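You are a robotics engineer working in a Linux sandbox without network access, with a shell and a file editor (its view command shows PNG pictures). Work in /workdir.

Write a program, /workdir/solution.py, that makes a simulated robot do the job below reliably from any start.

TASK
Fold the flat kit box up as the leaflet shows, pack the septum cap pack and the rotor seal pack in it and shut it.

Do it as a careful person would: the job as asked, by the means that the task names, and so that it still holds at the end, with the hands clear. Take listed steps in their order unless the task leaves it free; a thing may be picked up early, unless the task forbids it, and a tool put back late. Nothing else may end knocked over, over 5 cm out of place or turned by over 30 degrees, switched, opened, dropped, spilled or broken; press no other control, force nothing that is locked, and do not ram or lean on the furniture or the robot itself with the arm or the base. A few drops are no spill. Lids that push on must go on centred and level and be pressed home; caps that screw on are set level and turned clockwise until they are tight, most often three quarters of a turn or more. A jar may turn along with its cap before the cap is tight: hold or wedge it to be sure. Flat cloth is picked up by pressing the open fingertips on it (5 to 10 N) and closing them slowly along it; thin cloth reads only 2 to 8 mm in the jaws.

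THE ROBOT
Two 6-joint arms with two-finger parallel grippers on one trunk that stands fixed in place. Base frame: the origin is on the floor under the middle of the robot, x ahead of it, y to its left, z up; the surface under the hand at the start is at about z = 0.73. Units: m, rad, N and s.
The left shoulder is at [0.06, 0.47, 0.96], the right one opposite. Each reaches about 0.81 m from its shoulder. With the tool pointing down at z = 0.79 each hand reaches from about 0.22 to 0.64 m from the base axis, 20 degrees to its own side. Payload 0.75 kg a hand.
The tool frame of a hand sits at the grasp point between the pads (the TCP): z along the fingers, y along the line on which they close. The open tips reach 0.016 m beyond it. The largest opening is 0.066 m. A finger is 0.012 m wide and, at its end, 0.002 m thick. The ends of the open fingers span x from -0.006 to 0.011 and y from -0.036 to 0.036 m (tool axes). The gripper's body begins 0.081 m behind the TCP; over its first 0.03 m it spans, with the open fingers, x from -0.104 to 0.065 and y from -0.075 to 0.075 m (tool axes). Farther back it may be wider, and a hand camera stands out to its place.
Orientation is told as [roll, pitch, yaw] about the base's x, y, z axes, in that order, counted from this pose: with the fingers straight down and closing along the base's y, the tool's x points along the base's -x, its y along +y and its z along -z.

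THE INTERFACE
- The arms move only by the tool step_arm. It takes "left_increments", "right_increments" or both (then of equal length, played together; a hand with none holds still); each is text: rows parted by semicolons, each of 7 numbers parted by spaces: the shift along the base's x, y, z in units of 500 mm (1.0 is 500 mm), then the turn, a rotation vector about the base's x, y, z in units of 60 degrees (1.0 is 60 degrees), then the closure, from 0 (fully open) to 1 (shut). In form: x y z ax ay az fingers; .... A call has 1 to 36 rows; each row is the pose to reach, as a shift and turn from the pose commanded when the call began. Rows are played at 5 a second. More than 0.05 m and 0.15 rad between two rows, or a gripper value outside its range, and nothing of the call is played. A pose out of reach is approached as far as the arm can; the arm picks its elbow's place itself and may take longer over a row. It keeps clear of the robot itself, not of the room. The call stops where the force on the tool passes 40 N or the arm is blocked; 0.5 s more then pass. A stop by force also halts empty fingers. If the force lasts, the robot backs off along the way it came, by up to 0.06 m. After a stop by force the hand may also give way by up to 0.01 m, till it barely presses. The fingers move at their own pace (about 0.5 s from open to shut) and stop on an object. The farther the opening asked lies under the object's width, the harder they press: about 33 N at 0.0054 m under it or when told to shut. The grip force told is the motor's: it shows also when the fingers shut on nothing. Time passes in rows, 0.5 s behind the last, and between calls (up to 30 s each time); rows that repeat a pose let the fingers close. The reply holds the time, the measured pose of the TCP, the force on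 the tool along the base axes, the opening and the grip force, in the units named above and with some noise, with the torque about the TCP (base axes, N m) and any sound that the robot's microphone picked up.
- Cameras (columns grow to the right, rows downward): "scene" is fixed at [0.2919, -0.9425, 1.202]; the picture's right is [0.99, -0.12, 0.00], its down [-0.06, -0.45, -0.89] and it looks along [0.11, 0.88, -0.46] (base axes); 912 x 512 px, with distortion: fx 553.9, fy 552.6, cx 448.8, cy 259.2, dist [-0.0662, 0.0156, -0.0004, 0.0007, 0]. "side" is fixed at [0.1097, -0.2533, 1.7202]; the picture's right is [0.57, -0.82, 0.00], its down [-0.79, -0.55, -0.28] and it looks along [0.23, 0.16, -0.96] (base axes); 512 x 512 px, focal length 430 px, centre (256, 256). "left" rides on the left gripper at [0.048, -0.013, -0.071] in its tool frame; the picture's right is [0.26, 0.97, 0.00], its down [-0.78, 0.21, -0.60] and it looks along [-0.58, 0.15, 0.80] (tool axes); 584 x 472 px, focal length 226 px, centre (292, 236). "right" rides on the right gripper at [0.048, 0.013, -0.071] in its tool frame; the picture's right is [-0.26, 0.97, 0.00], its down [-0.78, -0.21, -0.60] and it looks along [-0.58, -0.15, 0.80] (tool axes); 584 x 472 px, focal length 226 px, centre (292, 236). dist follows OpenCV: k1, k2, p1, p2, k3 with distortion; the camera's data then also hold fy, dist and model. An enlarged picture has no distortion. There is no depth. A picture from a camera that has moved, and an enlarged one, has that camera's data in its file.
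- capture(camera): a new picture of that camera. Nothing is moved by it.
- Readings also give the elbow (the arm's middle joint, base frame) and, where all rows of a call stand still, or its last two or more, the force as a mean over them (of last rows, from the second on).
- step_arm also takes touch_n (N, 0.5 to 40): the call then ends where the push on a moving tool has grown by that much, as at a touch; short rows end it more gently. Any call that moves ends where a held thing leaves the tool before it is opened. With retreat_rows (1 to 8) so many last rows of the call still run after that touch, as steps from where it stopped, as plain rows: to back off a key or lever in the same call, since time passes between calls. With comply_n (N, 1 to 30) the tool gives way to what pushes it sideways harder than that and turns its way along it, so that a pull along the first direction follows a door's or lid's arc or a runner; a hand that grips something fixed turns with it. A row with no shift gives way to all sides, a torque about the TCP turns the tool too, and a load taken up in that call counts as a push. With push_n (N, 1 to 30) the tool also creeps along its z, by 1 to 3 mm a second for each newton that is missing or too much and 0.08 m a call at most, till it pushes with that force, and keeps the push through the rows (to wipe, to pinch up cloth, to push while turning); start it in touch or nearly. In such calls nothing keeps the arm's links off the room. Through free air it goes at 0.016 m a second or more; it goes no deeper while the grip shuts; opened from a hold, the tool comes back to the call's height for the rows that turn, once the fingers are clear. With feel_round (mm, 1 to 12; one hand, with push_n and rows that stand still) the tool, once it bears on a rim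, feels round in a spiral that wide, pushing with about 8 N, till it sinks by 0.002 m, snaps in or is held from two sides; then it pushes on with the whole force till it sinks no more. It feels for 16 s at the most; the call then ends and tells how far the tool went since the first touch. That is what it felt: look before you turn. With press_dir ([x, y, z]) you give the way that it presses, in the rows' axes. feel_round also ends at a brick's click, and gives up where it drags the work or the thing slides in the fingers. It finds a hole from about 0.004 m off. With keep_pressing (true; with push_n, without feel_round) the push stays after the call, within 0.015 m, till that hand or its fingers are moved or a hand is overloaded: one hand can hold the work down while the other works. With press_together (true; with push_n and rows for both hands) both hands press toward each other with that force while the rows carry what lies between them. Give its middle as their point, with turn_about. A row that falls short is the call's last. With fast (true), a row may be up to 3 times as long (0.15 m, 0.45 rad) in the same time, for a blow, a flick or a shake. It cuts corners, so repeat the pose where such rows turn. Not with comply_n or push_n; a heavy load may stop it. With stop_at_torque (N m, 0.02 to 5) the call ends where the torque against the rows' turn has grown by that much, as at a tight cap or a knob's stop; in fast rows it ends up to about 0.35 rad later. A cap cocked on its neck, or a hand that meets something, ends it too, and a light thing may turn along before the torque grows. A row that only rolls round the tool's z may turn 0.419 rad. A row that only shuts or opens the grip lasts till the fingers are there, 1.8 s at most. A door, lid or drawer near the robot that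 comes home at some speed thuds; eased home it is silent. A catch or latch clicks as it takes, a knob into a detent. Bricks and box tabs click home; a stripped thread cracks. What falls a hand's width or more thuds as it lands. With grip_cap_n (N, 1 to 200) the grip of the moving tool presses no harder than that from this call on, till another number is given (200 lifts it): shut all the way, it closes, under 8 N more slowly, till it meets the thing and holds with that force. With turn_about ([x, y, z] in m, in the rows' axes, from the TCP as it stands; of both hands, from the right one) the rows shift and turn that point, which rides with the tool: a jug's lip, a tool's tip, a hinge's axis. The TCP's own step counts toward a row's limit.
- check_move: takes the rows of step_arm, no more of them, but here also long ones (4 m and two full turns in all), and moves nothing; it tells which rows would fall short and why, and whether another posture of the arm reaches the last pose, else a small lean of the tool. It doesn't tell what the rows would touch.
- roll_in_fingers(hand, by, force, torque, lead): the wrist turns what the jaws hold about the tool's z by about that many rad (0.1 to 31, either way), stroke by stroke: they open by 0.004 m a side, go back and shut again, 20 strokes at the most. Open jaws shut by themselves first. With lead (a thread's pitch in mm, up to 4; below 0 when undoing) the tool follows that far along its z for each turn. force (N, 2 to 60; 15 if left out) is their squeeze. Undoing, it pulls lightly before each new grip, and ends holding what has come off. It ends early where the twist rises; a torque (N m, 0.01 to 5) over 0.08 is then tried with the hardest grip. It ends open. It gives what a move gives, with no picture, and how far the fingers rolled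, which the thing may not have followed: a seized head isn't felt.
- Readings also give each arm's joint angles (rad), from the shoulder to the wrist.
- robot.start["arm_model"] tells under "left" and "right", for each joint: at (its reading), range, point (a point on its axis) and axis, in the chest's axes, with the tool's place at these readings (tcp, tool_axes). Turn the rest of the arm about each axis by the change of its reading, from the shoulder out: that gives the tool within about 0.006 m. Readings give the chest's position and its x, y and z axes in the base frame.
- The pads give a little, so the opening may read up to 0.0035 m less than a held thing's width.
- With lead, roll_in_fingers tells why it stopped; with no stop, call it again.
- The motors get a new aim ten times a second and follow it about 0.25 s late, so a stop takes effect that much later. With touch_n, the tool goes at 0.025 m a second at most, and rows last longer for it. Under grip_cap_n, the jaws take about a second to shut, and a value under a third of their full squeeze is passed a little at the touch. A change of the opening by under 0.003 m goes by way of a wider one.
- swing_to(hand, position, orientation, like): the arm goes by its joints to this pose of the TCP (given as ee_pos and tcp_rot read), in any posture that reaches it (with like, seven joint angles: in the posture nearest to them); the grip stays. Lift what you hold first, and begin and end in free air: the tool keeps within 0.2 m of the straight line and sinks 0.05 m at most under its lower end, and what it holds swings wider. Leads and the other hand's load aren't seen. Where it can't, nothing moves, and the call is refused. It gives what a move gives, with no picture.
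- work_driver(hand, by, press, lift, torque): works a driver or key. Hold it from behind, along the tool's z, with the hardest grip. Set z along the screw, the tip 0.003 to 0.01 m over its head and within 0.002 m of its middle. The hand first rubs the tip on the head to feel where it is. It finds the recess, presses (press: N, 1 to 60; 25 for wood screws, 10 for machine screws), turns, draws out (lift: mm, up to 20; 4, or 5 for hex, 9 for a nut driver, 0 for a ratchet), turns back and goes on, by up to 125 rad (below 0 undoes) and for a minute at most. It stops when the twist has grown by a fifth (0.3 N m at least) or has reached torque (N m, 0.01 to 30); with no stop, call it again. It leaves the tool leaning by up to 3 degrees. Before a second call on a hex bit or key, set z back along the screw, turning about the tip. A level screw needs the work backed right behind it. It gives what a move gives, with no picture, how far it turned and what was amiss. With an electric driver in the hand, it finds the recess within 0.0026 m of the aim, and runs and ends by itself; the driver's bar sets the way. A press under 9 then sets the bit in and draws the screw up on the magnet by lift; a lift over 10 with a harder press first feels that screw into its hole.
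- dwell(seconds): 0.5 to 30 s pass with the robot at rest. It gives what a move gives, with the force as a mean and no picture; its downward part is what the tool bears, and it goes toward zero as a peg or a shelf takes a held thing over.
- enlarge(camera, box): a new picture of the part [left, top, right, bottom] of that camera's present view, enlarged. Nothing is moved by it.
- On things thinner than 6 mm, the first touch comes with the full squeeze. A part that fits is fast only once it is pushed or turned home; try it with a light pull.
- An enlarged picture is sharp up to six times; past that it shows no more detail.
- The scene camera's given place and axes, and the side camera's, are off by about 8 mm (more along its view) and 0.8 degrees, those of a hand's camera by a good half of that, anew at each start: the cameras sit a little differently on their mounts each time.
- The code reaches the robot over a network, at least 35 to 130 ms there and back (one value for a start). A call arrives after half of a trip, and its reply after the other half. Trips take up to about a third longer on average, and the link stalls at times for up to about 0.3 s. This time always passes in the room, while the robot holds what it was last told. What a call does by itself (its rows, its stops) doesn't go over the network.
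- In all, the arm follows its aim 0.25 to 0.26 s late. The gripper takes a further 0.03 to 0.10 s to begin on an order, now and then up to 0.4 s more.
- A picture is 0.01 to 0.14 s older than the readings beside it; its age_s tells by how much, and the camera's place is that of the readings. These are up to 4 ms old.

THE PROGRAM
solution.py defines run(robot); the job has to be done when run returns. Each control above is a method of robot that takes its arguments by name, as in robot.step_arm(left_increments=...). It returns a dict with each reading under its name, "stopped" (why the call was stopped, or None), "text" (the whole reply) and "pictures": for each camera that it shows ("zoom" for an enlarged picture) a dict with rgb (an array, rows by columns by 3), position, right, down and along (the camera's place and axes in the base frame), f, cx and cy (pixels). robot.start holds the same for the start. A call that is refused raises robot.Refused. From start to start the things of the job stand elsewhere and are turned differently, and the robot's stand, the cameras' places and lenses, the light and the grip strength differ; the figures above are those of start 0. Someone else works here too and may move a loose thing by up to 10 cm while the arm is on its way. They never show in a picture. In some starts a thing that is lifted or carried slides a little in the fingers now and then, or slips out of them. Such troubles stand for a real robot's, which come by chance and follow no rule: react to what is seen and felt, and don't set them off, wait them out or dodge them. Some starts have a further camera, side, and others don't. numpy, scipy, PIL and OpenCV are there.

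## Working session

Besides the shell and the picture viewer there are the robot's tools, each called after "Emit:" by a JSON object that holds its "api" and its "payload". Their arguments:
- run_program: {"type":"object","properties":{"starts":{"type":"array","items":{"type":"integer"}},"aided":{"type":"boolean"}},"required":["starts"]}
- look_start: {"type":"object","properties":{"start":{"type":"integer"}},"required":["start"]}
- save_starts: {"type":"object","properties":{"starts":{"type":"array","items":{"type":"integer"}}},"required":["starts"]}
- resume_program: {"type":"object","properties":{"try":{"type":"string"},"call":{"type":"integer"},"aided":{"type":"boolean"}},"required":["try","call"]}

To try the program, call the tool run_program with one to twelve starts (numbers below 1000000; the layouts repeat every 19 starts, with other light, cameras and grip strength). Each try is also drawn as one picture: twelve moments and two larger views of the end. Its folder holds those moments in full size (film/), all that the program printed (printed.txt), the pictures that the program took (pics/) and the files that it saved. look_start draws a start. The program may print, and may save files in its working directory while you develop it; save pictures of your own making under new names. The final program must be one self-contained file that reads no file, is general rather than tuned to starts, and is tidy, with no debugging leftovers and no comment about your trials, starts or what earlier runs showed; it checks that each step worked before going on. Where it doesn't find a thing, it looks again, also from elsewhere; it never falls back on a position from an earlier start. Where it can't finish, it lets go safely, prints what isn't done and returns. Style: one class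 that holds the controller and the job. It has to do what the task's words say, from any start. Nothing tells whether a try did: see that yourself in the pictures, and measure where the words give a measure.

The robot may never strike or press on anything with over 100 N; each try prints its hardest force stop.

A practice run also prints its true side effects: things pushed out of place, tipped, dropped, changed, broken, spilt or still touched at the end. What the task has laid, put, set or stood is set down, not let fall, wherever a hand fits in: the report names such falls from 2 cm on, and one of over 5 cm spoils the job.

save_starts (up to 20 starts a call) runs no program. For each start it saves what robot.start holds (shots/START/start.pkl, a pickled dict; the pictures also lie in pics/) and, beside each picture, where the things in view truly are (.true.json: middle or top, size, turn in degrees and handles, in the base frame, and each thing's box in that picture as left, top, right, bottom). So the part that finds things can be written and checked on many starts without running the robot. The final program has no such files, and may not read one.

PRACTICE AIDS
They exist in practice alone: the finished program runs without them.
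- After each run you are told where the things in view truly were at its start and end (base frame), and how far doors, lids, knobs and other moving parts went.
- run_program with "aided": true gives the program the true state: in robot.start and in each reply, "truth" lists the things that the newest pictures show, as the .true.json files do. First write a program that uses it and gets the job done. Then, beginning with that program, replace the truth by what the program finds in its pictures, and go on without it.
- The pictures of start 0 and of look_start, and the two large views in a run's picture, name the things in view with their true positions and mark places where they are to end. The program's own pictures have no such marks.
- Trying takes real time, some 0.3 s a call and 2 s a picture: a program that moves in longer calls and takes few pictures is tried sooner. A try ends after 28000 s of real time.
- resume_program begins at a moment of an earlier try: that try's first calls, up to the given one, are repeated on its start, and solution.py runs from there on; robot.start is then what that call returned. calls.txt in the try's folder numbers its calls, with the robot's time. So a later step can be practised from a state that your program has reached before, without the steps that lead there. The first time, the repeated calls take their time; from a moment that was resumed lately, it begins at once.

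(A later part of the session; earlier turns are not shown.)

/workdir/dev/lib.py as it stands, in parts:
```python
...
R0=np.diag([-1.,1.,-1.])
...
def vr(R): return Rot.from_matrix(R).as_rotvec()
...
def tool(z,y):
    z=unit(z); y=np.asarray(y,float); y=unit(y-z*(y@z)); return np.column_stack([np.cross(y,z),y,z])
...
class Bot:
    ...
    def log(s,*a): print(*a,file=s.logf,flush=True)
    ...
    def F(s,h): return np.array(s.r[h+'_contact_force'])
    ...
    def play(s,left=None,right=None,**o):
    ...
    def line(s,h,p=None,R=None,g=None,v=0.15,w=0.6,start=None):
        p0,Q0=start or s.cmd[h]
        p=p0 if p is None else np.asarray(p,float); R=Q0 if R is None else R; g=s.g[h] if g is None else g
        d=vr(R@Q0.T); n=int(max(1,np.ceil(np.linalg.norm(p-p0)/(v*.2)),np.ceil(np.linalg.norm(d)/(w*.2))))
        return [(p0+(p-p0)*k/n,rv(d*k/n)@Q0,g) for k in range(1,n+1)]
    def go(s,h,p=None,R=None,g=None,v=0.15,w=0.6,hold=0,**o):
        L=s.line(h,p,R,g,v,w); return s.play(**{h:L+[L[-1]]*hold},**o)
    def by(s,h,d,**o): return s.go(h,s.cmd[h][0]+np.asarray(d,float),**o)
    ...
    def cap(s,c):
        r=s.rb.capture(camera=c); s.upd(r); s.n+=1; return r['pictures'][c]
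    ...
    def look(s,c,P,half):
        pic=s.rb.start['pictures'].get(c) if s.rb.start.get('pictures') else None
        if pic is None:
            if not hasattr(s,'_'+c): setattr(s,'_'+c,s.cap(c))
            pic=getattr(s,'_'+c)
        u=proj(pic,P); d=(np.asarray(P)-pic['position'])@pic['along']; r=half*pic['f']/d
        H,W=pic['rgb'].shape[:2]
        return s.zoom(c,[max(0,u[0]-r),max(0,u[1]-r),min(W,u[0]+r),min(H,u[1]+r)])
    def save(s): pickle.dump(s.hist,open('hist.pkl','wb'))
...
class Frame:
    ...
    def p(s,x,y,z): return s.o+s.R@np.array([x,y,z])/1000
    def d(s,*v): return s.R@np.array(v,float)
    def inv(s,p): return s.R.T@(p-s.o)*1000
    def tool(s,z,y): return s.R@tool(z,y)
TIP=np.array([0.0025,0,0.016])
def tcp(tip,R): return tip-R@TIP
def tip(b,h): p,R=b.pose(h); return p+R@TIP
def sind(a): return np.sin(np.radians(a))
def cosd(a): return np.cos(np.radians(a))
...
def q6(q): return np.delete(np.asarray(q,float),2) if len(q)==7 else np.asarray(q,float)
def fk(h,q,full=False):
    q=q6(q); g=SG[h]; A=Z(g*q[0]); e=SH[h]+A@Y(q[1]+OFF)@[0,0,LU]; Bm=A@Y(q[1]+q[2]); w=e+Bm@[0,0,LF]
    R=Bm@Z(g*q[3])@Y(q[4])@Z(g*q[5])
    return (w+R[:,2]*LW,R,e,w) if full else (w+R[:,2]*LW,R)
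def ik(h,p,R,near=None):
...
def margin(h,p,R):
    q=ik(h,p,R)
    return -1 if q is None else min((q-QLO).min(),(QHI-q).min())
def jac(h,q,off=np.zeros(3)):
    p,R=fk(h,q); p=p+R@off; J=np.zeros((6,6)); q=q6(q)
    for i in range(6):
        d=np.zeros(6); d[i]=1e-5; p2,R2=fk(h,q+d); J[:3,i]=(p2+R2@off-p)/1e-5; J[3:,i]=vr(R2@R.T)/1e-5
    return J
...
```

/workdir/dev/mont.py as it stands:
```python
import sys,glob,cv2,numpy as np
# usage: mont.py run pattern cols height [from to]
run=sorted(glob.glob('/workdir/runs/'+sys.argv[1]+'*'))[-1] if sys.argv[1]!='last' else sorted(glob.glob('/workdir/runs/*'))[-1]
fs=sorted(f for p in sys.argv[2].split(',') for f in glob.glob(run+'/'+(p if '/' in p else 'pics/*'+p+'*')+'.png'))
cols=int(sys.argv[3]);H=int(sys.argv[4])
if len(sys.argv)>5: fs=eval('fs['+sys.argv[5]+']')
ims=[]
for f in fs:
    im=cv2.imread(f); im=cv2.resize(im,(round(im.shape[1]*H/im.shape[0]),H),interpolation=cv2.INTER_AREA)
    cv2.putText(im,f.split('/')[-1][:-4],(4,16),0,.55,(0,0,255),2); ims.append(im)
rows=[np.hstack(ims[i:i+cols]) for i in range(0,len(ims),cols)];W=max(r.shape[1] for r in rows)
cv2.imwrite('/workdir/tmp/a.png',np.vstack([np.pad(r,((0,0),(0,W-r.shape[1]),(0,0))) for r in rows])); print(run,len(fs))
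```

View /workdir/tmp/a.png

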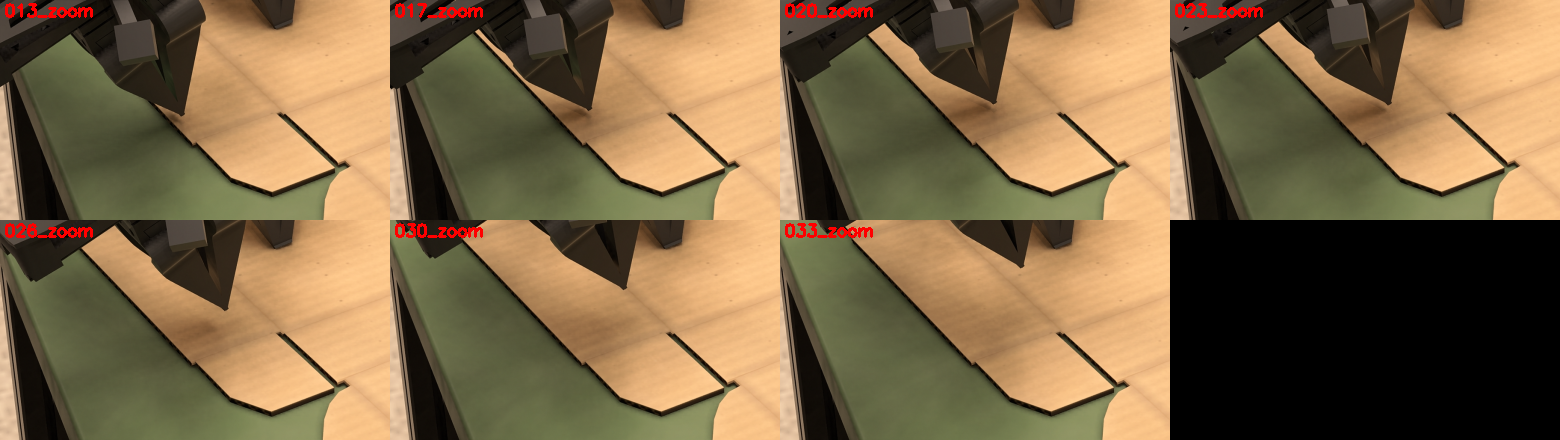

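```bash
cd /workdir; head -8 runs/008*/calls.txt | cut -c1-100; cat > solution.py <<'EOF'
import sys; sys.path.insert(0,'/workdir/dev')
from lib import *
def run(robot):
    b=Bot(robot); b.cap('scene'); B=Frame(b)
    def st(h,tag=''): b.log(b.n,tag,h[0],B.inv(tip(b,h)).round(1),'cmd',B.inv(b.cmd[h][0]+b.cmd[h][1]@TIP).round(1),'F',b.F(h),[b.T[k]['now'] for k in('right side','right back ear')],B.inv(np.array(b.T['flat kit box']['centre'])).round())
    RR=B.tool([sind(25),0.1,-cosd(25)],[-1,0,0])
    b.go('right',tcp(B.p(-138,-45,120),RR),RR)
    b.go('right',tcp(B.p(-138,-45,15),RR),RR); st('right')
    b.by('right',[0,0,-.04],touch_n=4); st('right','touch')
    b.by('right',[0,0,-.004]); st('right','press')
    for i in range(8):
        b.by('right',B.d(.005,0,0),v=0.03); 
        if i%3==1: b.look('scene',B.p(-120,-55,10),.05)
        st('right','push')
    for i in range(8):
        b.by('right',B.d(.002,0,.005),v=0.03); 
        if i%2: b.look('scene',B.p(-120,-55,10),.05)
        st('right','lift')
    b.cap('right')
    b.save()
EOF
```

```text
1 2.2 s step_arm
2 4.8 s step_arm
3 6.4 s step_arm
4 7.5 s step_arm
5 9.7 s step_arm
6 13.3 s step_arm
7 14.7 s step_arm
8 15.8 s step_arm
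```

Emit:
{"api": "resume_program", "payload": {"try": "008_start15", "call": 5, "aided": true}}

```text
start 15: the program ran to its end; ended at 31 s after 30 calls; force stops 0; side effects: kit box is still touched; picture: runs/009_start15/film.png
truly, at the start (base frame, m): flat kit box middle [0.457, -0.07, 0.731], turned -169.0 degrees; septum cap pack middle [0.431, 0.152, 0.742], turned 116.0 degrees; flat kit box inside top [0.457, -0.072, 0.733], turned -169.0 degrees; rotor seal pack middle [0.559, 0.223, 0.741], turned -54.0 degrees; flat kit box right side middle [0.353, -0.09, 0.731], turned to -0.0 degrees (shut 90.0, open 0.0); flat kit box right front ear middle [0.334, 0.006, 0.731], turned to -0.0 degrees (shut 90.0, open 0.0); flat kit box right back ear middle [0.371, -0.183, 0.731], turned to 0.0 degrees (shut 90.0, open 0.0); flat kit box front wall middle [0.438, 0.024, 0.731], turned to -0.0 degrees (shut 90.0, open 0.0); flat kit box back wall middle [0.475, -0.164, 0.731], turned to 0.0 degrees (shut 90.0, open 0.0); flat kit box wall top middle [0.433, 0.051, 0.731], turned to -0.0 degrees (shut 90.0, open 0.0); flat kit box inner wall middle [0.428, 0.078, 0.731], turned to -0.0 degrees (shut 90.0, open 0.0); flat kit box right lid wing middle [0.399, -0.274, 0.731], turned to 0.0 degrees (shut 90.0, open 0.0); flat kit box left side middle [0.56, -0.05, 0.731], turned to -0.0 degrees (shut 90.0, open 0.0); flat kit box lid middle [0.492, -0.253, 0.731], turned to 0.0 degrees (shut 90.0, open 0.0); flat kit box left front ear middle [0.542, 0.046, 0.732], turned to -0.0 degrees (shut 90.0, open 0.0); flat kit box left back ear middle [0.578, -0.143, 0.731], turned to 0.0 degrees (shut 90.0, open 0.0)
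truly, at the end (base frame, m): flat kit box middle [0.474, -0.058, 0.731], turned -164.0 degrees; septum cap pack middle [0.43, 0.158, 0.742], turned 113.0 degrees; flat kit box inside top [0.475, -0.06, 0.733], turned -164.0 degrees; rotor seal pack middle [0.559, 0.223, 0.741], turned -54.0 degrees; flat kit box right side middle [0.373, -0.088, 0.732], turned to 0.1 degrees (shut 90.0, open 0.0); flat kit box right back ear middle [0.4, -0.179, 0.732], turned to 0.1 degrees (shut 90.0, open 0.0); flat kit box right front ear middle [0.345, 0.006, 0.732], turned to 0.1 degrees (shut 90.0, open 0.0); flat kit box front wall middle [0.447, 0.034, 0.732], turned to 0.1 degrees (shut 90.0, open 0.0); flat kit box back wall middle [0.501, -0.15, 0.731], turned to 0.0 degrees (shut 90.0, open 0.0); flat kit box wall top middle [0.439, 0.06, 0.732], turned to 0.1 degrees (shut 90.0, open 0.0); flat kit box inner wall middle [0.432, 0.086, 0.732], turned to 0.1 degrees (shut 90.0, open 0.0); flat kit box right lid wing middle [0.436, -0.267, 0.732], turned to 0.0 degrees (shut 90.0, open 0.0); flat kit box left side middle [0.575, -0.028, 0.732], turned to 0.0 degrees (shut 90.0, open 0.0); flat kit box left front ear middle [0.548, 0.065, 0.732], turned to 0.0 degrees (shut 90.0, open 0.0); flat kit box left back ear middle [0.602, -0.12, 0.732], turned to 0.0 degrees (shut 90.0, open 0.0); flat kit box lid middle [0.526, -0.237, 0.731], turned to -0.0 degrees (shut 90.0, open 0.0)
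truly, parts that move: flat kit box right side turns from 90 (shut) to 0 (open) degrees: -0 at the start, -0 to 0.1 on the way, 0.1 at the end; flat kit box right front ear turns from 90 (shut) to 0 (open) degrees: -0 at the start, -0 to 0.1 on the way, 0.1 at the end; flat kit box right back ear turns from 90 (shut) to 0 (open) degrees: 0 at the start, 0 to 0.1 on the way, 0.1 at the end; flat kit box front wall turns from 90 (shut) to 0 (open) degrees: -0 at the start, -0 to 0.3 on the way, 0.1 at the end; flat kit box back wall turns from 90 (shut) to 0 (open) degrees: 0 at the start, 0 to 0.1 on the way, 0 at the end; flat kit box wall top turns from 90 (shut) to 0 (open) degrees: -0 at the start, -0 to 0.1 on the way, 0.1 at the end; flat kit box inner wall turns from 90 (shut) to 0 (open) degrees: -0 at the start, -0 to 0.1 on the way, 0.1 at the end; flat kit box right lid wing turns from 90 (shut) to 0 (open) degrees: 0 at the start, 0 to 0 on the way, 0 at the end
```

```bash
cd /workdir; python3 dev/mont.py last zoom,right 4 220; cut -c1-150 $(ls -d runs/* | tail -1)/log.txt
```

```text
/workdir/runs/009_start15 8
3  r [-138.6  -46.7   23.2] cmd [-138.  -45.   15.] F [0.7 1.7 3.8] [0.1, 0.1] [0. 1. 1.]
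  stopped: stopped in row 2 (right hand): the force on the tool changed by as much as was asked; the commanded pose now lies on the row's line, as far
4 touch r [-140.1  -48.2    1.5] cmd [-140.1  -48.2    1.5] F [ 0.4  0.  -0.8] [0.1, 0.1] [0. 0. 1.]
5 press r [-138.9  -47.9    1.7] cmd [-140.1  -48.2   -2.5] F [-1.7 -1.4  6.5] [0.1, 0.1] [0. 0. 1.]
6 push r [-138.9  -47.8    1.5] cmd [-135.1  -48.2   -2.5] F [ -9.7 -10.7  13.2] [0.1, 0.1] [0. 0. 1.]
9 push r [-136.7  -46.3    1.6] cmd [-130.1  -48.2   -2.5] F [-14.3 -13.8  17.8] [0.1, 0.1] [0. 0. 1.]
10 push r [-132.8  -43.9    1.4] cmd [-125.1  -48.2   -2.5] F [-11.7 -12.4  15.6] [0.1, 0.1] [0. 0. 1.]
11 push r [-129.4  -42.5    1.3] cmd [-120.1  -48.2   -2.5] F [-7.5 -7.1  4.5] [0.1, 0.1] [0. 0. 1.]
13 push r [-124.9  -41.     1.3] cmd [-115.1  -48.2   -2.5] F [-13.6 -12.   15.9] [0.1, 0.1] [0. 0. 1.]
14 push r [-122.4  -39.7    1.2] cmd [-110.1  -48.2   -2.5] F [-17.5 -14.4  20. ] [0.1, 0.1] [2. 1. 1.]
15 push r [-117.1  -37.7    1. ] cmd [-105.1  -48.2   -2.5] F [-16.2 -12.3  17.6] [0.1, 0.1] [7. 2. 1.]
17 push r [-112.4  -36.7    1. ] cmd [-100.1  -48.2   -2.5] F [-17.1 -13.   21.5] [0.0, 0.1] [12.  2.  2.]
18 lift r [-106.5  -43.1    1.2] cmd [-98.1 -48.2   2.5] F [-5.5 -5.8  2.7] [0.1, 0.1] [16.  4.  1.]
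20 lift r [-102.2  -47.9    1.7] cmd [-96.1 -48.2   7.5] F [-3.6 -3.8 -1.5] [0.1, 0.1] [20.  5.  2.]
21 lift r [-102.   -49.8    1.8] cmd [-94.1 -48.2  12.5] F [-1.5 -2.3 -7.6] [0.1, 0.1] [20.  5.  1.]
23 lift r [-98.9 -50.8   7.8] cmd [-92.1 -48.2  17.5] F [-0.5 -0.5 -8.3] [0.1, 0.1] [20.  5.  1.]
24 lift r [-96.7 -50.   11.7] cmd [-90.1 -48.2  22.5] F [-0.1 -0.2 -8.4] [0.1, 0.1] [20.  5.  1.]
26 lift r [-94.4 -50.5  16.6] cmd [-88.1 -48.2  27.5] F [-0.5  0.8 -8.7] [0.1, 0.1] [20.  5.  1.]
27 lift r [-92.7 -49.7  22.2] cmd [-86.1 -48.2  32.5] F [ 0.9 -0.2 -9. ] [0.1, 0.1] [20.  5.  1.]
29 lift r [-90.4 -49.8  26.7] cmd [-84.1 -48.2  37.5] F [-0.4 -0.2 -8.6] [0.1, 0.1] [20.  5.  1.]
```

View /workdir/tmp/a.png

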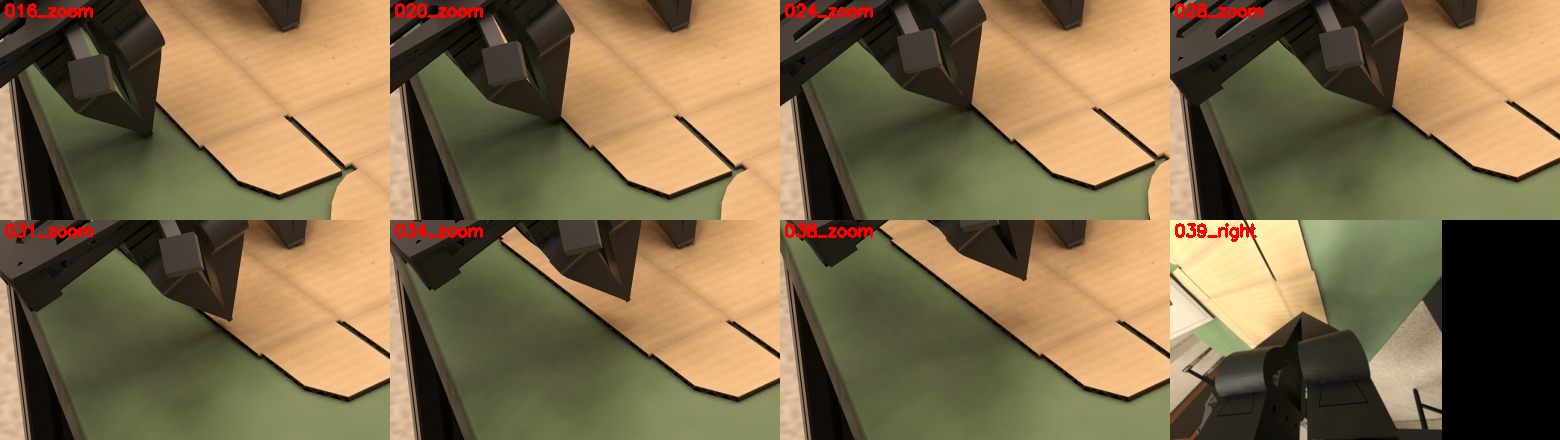

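```bash
cd /workdir
cat > solution.py <<'EOF'
import sys; sys.path.insert(0,'/workdir/dev')
from lib import *
def run(robot):
    b=Bot(robot); B=Frame(b); rng=np.random.default_rng(int(b.T['flat kit box']['centre'][0]*1000))
    P={'right':np.array([.36,-.3,.92]),'left':np.array([.36,.3,.92])}
    b.play(**{h:b.line(h,P[h],R0) for h in P})
    q0={h:ik(h,P[h],R0) for h in P}
    for d in [50,45,40,35,30,25,20,10,0,-20,-15,-10,-5,0,5,10,20,30]:
        s=np.array([1,1,-1,1,1,1])*d/1000
        b.play(**{h:[(*fk(h,q0[h]+s),0)]*3 for h in P})
    b.save(); D=[]
    for h,sg in(('right',-1),('left',1)):
        for k in range(14):
            for t in range(1000):
                p=B.p(rng.uniform(-110,110),rng.uniform(-170,60) if h=='right' else rng.uniform(-50,140),rng.uniform(45,130))
                a=rng.uniform(0,45); az=rng.uniform(0,360)
                z=np.array([sind(a)*cosd(az),sind(a)*sind(az),-cosd(a)]); roll=rng.uniform(-100,100)
                R=tool(z,[-sind(roll),cosd(roll),0]); w=p-z*.12
                q=ik(h,tcp(p,R),R)
                if margin(h,tcp(p,R),R)>.08 and q[4]>.35 and .3<w[0]<.43 and abs(q[5])<2.4 and np.linalg.norm(vr(R@b.cmd[h][1].T))<1.6: break
            qa=ik(h,*b.cmd[h]); n=int(np.abs(q-qa).max()/.08)+6
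            b.play(**{h:[(*fk(h,qa+(q-qa)*i/n),0) for i in range(1,n+1)]})
            pic=b.cap(h); D.append(dict(h=h,pic=pic,r=b.hist[-1]['r'],cmd=b.cmd[h]))
        qa=ik(h,*b.cmd[h]); q=q0[h]; n=int(np.abs(q-qa).max()/.08)+6
        b.play(**{h:[(*fk(h,qa+(q-qa)*i/n),0) for i in range(1,n+1)]})
    pickle.dump(dict(D=D,T=b.T),open('cal.pkl','wb'))
EOF
```

```text
(no output)
```

Emit:
{"api": "run_program", "payload": {"starts": [17,4], "aided": true}}

```text
start 17: the program ran to its end; ended at 154 s after 77 calls; force stops 0; side effects: none; picture: runs/010_start17/film.png
truly, at the start (base frame, m): flat kit box middle [0.353, -0.066, 0.731], turned -174.0 degrees; septum cap pack middle [0.425, 0.221, 0.742], turned -114.0 degrees; flat kit box inside top [0.353, -0.068, 0.733], turned -174.0 degrees; rotor seal pack middle [0.517, 0.133, 0.741], turned 91.0 degrees; flat kit box back wall middle [0.363, -0.162, 0.731], turned to -0.0 degrees (shut 90.0, open 0.0); flat kit box right back ear middle [0.258, -0.172, 0.731], turned to 0.0 degrees (shut 90.0, open 0.0); flat kit box right side middle [0.248, -0.078, 0.731], turned to 0.0 degrees (shut 90.0, open 0.0); flat kit box inner wall middle [0.337, 0.083, 0.731], turned to 0.0 degrees (shut 90.0, open 0.0); flat kit box lid middle [0.373, -0.252, 0.731], turned to -0.0 degrees (shut 90.0, open 0.0); flat kit box right lid wing middle [0.278, -0.265, 0.731], turned to 0.0 degrees (shut 90.0, open 0.0); flat kit box left back ear middle [0.468, -0.15, 0.731], turned to 0.0 degrees (shut 90.0, open 0.0); flat kit box wall top middle [0.34, 0.056, 0.731], turned to -0.0 degrees (shut 90.0, open 0.0); flat kit box left side middle [0.458, -0.055, 0.731], turned to -0.0 degrees (shut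 90.0, open 0.0); flat kit box front wall middle [0.343, 0.029, 0.731], turned to -0.0 degrees (shut 90.0, open 0.0); flat kit box right front ear middle [0.238, 0.019, 0.731], turned to -0.0 degrees (shut 90.0, open 0.0); flat kit box left lid wing middle [0.468, -0.244, 0.731], turned to 0.0 degrees (shut 90.0, open 0.0)
truly, at the end (base frame, m): flat kit box middle [0.353, -0.066, 0.731], turned -174.0 degrees; septum cap pack middle [0.425, 0.221, 0.742], turned -114.0 degrees; flat kit box inside top [0.353, -0.068, 0.733], turned -174.0 degrees; rotor seal pack middle [0.517, 0.133, 0.741], turned 91.0 degrees; flat kit box lid flap middle [0.382, -0.337, 0.731], turned to 0.0 degrees (shut 90.0, open 0.0); flat kit box lid middle [0.373, -0.252, 0.731], turned to -0.0 degrees (shut 90.0, open 0.0); flat kit box right lid wing middle [0.278, -0.265, 0.731], turned to 0.0 degrees (shut 90.0, open 0.0); flat kit box left lid wing middle [0.468, -0.244, 0.731], turned to 0.0 degrees (shut 90.0, open 0.0); flat kit box back wall middle [0.363, -0.162, 0.731], turned to -0.0 degrees (shut 90.0, open 0.0); flat kit box right back ear middle [0.258, -0.172, 0.731], turned to 0.0 degrees (shut 90.0, open 0.0); flat kit box left back ear middle [0.468, -0.15, 0.731], turned to 0.0 degrees (shut 90.0, open 0.0); flat kit box inner wall middle [0.337, 0.083, 0.731], turned to 0.0 degrees (shut 90.0, open 0.0); flat kit box wall top middle [0.34, 0.056, 0.731], turned to -0.0 degrees (shut 90.0, open 0.0); flat kit box right side middle [0.248, -0.078, 0.731], turned to 0.0 degrees (shut 90.0, open 0.0); flat kit box left side middle [0.458, -0.055, 0.731], turned to -0.0 degrees (shut 90.0, open 0.0); flat kit box front wall middle [0.343, 0.029, 0.731], turned to -0.0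 degrees (shut 90.0, open 0.0)
truly, parts that move: flat kit box back wall turns from 90 (shut) to 0 (open) degrees: -0 at the start, -0 to -0 on the way, -0 at the end; flat kit box right back ear turns from 90 (shut) to 0 (open) degrees: 0 at the start, 0 to 0 on the way, 0 at the end; flat kit box right side turns from 90 (shut) to 0 (open) degrees: 0 at the start, 0 to 0 on the way, 0 at the end; flat kit box inner wall turns from 90 (shut) to 0 (open) degrees: 0 at the start, 0 to 0 on the way, 0 at the end; flat kit box lid turns from 90 (shut) to 0 (open) degrees: -0 at the start, -0 to -0 on the way, -0 at the end; flat kit box right lid wing turns from 90 (shut) to 0 (open) degrees: 0 at the start, 0 to 0 on the way, 0 at the end; flat kit box left back ear turns from 90 (shut) to 0 (open) degrees: 0 at the start, 0 to 0 on the way, 0 at the end; flat kit box wall top turns from 90 (shut) to 0 (open) degrees: -0 at the start, -0 to -0 on the way, -0 at the end

start 4: the program ran to its end; ended at 138 s after 77 calls; force stops 0; side effects: none; picture: runs/010_start4/film.png
truly, at the start (base frame, m): flat kit box middle [0.373, -0.091, 0.731], turned -164.0 degrees; septum cap pack middle [0.349, 0.176, 0.742], turned -64.0 degrees; flat kit box inside top [0.374, -0.093, 0.733], turned -164.0 degrees; rotor seal pack middle [0.469, 0.15, 0.741], turned 113.0 degrees; flat kit box right side middle [0.272, -0.121, 0.731], turned to -0.0 degrees (shut 90.0, open 0.0); flat kit box front wall middle [0.346, 0.001, 0.731], turned to -0.0 degrees (shut 90.0, open 0.0); flat kit box back wall middle [0.4, -0.183, 0.731], turned to -0.0 degrees (shut 90.0, open 0.0); flat kit box right front ear middle [0.245, -0.027, 0.731], turned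 to -0.0 degrees (shut 90.0, open 0.0); flat kit box right back ear middle [0.298, -0.212, 0.731], turned to 0.0 degrees (shut 90.0, open 0.0); flat kit box wall top middle [0.339, 0.027, 0.731], turned to -0.0 degrees (shut 90.0, open 0.0); flat kit box left side middle [0.475, -0.062, 0.731], turned to -0.0 degrees (shut 90.0, open 0.0); flat kit box inner wall middle [0.331, 0.053, 0.731], turned to 0.0 degrees (shut 90.0, open 0.0); flat kit box left front ear middle [0.447, 0.032, 0.731], turned to -0.0 degrees (shut 90.0, open 0.0); flat kit box left back ear middle [0.501, -0.153, 0.731], turned to 0.0 degrees (shut 90.0, open 0.0); flat kit box lid middle [0.425, -0.27, 0.731], turned to 0.0 degrees (shut 90.0, open 0.0); flat kit box right lid wing middle [0.335, -0.3, 0.731], turned to 0.0 degrees (shut 90.0, open 0.0)
truly, at the end (base frame, m): flat kit box middle [0.373, -0.091, 0.731], turned -164.0 degrees; septum cap pack middle [0.349, 0.176, 0.742], turned -64.0 degrees; flat kit box inside top [0.374, -0.093, 0.733], turned -164.0 degrees; rotor seal pack middle [0.469, 0.15, 0.741], turned 113.0 degrees; flat kit box right lid wing middle [0.335, -0.3, 0.731], turned to 0.0 degrees (shut 90.0, open 0.0); flat kit box lid middle [0.425, -0.27, 0.731], turned to 0.0 degrees (shut 90.0, open 0.0); flat kit box right back ear middle [0.298, -0.212, 0.731], turned to 0.0 degrees (shut 90.0, open 0.0); flat kit box lid flap middle [0.449, -0.353, 0.731], turned to 0.0 degrees (shut 90.0, open 0.0); flat kit box back wall middle [0.4, -0.183, 0.731], turned to -0.0 degrees (shut 90.0, open 0.0); flat kit box left lid wing middle [0.517, -0.247, 0.731], turned to 0.0 degrees (shut 90.0, open 0.0); flat kit box right side middle [0.272, -0.121, 0.731],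 turned to -0.0 degrees (shut 90.0, open 0.0); flat kit box left back ear middle [0.501, -0.153, 0.731], turned to 0.0 degrees (shut 90.0, open 0.0); flat kit box inner wall middle [0.331, 0.053, 0.731], turned to 0.0 degrees (shut 90.0, open 0.0); flat kit box left side middle [0.475, -0.062, 0.731], turned to -0.0 degrees (shut 90.0, open 0.0); flat kit box wall top middle [0.339, 0.027, 0.731], turned to -0.0 degrees (shut 90.0, open 0.0); flat kit box left front ear middle [0.447, 0.032, 0.731], turned to -0.0 degrees (shut 90.0, open 0.0)
truly, parts that move: flat kit box right side turns from 90 (shut) to 0 (open) degrees: -0 at the start, -0 to -0 on the way, -0 at the end; flat kit box front wall turns from 90 (shut) to 0 (open) degrees: -0 at the start, -0 to -0 on the way, -0 at the end; flat kit box back wall turns from 90 (shut) to 0 (open) degrees: -0 at the start, -0 to -0 on the way, -0 at the end; flat kit box right front ear turns from 90 (shut) to 0 (open) degrees: -0 at the start, -0 to -0 on the way, -0 at the end; flat kit box right back ear turns from 90 (shut) to 0 (open) degrees: 0 at the start, 0 to 0 on the way, 0 at the end; flat kit box wall top turns from 90 (shut) to 0 (open) degrees: -0 at the start, -0 to -0 on the way, -0 at the end; flat kit box left side turns from 90 (shut) to 0 (open) degrees: -0 at the start, -0 to -0 on the way, -0 at the end; flat kit box inner wall turns from 90 (shut) to 0 (open) degrees: 0 at the start, 0 to 0 on the way, 0 at the end
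```

```bash
cd /workdir; python3 dev/mont.py last left,right 7 190 2:; cut -c1-150 runs/01[01]*/log.txt; python3 - <<'EOF'
import sys;sys.path.insert(0,'/workdir/dev')
from lib import *
import glob
for run,h in [('010','right'),('011','left')]:
    H=pickle.load(open(glob.glob(f'runs/{run}*/hist.pkl')[0],'rb'))
    q0=ik(h,*H[0]['cmd'][h])
    for e in H:
        r=e['r']; q=q6(r[h+'_joint angles']); qc=ik(h,*e['cmd'][h])
        tau=jac(h,q).T@np.r_[r[h+'_contact_force'],r[h+'_torque']]
        print(round((qc-q0)[0]*1000),((q-q0)*1000).round(0),tau.round(2))
EOF
```

```text
/workdir/runs/010_start4 28
0 [-5.  7. -6.  3. 11. -5.] [ 0.09  0.21 -3.1  -0.05 -1.85 -0.04]
50 [ 39.  34. -37.  58.  46.  30.] [ 0.02  0.57  3.4  -0.23  1.63 -0.04]
45 [ 37.  34. -37.  56.  49.  30.] [-0.33  0.82  1.88 -0.12  0.83  0.03]
40 [ 30.  34. -39.  56.  49.  25.] [0.37 0.68 1.85 0.24 0.82 0.04]
35 [ 30.  34. -39.  47.  49.  27.] [ 0.09  0.24 -0.86  0.25 -0.41  0.05]
30 [ 23.  32. -35.  45.  41.  20.] [ 0.17 -0.29 -3.74  0.28 -1.99  0.02]
25 [ 22.  32. -33.  37.  35.  18.] [-0.03 -0.15 -4.01  0.17 -2.25  0.06]
20 [ 13.  27. -26.  37.  30.   2.] [-0.07  0.   -3.85  0.19 -2.21  0.06]
10 [  2.  16. -20.  24.  25.  -5.] [ 0.06  0.01 -3.54  0.13 -2.03  0.01]
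0 [ -8.   6.  -6.  10.   9. -12.] [-0.41  0.19 -2.84 -0.08 -1.81  0.02]
-20 [-26. -10.   5.  -7.   1. -29.] [-0.12  0.5  -3.54  0.11 -2.25  0.06]
-15 [-24. -10.   7.  -7.  -1. -26.] [ 0.12  0.02 -3.23  0.21 -1.81  0.03]
-10 [-15. -10.   7.  -5.  -1. -19.] [ 0.06 -0.23 -2.85 -0.16 -1.5  -0.09]
-5 [-13. -12.   7.   3.   1. -19.] [-0.29  1.07  1.39 -0.3   0.07 -0.06]
0 [ -6. -12.   7.  10.   2. -15.] [-0.06  0.85  2.59 -0.2   0.98 -0.06]
5 [ 2. -8. -0. 10.  9.  4.] [ 0.06  0.64  2.97 -0.05  1.32 -0.03]
10 [ 2. -3. -7. 14. 18.  4.] [ 0.1   0.95  3.55 -0.09  1.56 -0.04]
20 [13.  2. -9. 28. 22.  9.] [-0.05  0.56  2.94 -0.18  1.31 -0.03]
30 [ 29.  11. -18.  33.  32.  22.] [ 0.62  0.8   3.32  0.07  1.57 -0.08]Traceback (most recent call last):
  File "<stdin>", line 5, in <module>
IndexError: list index out of range
```

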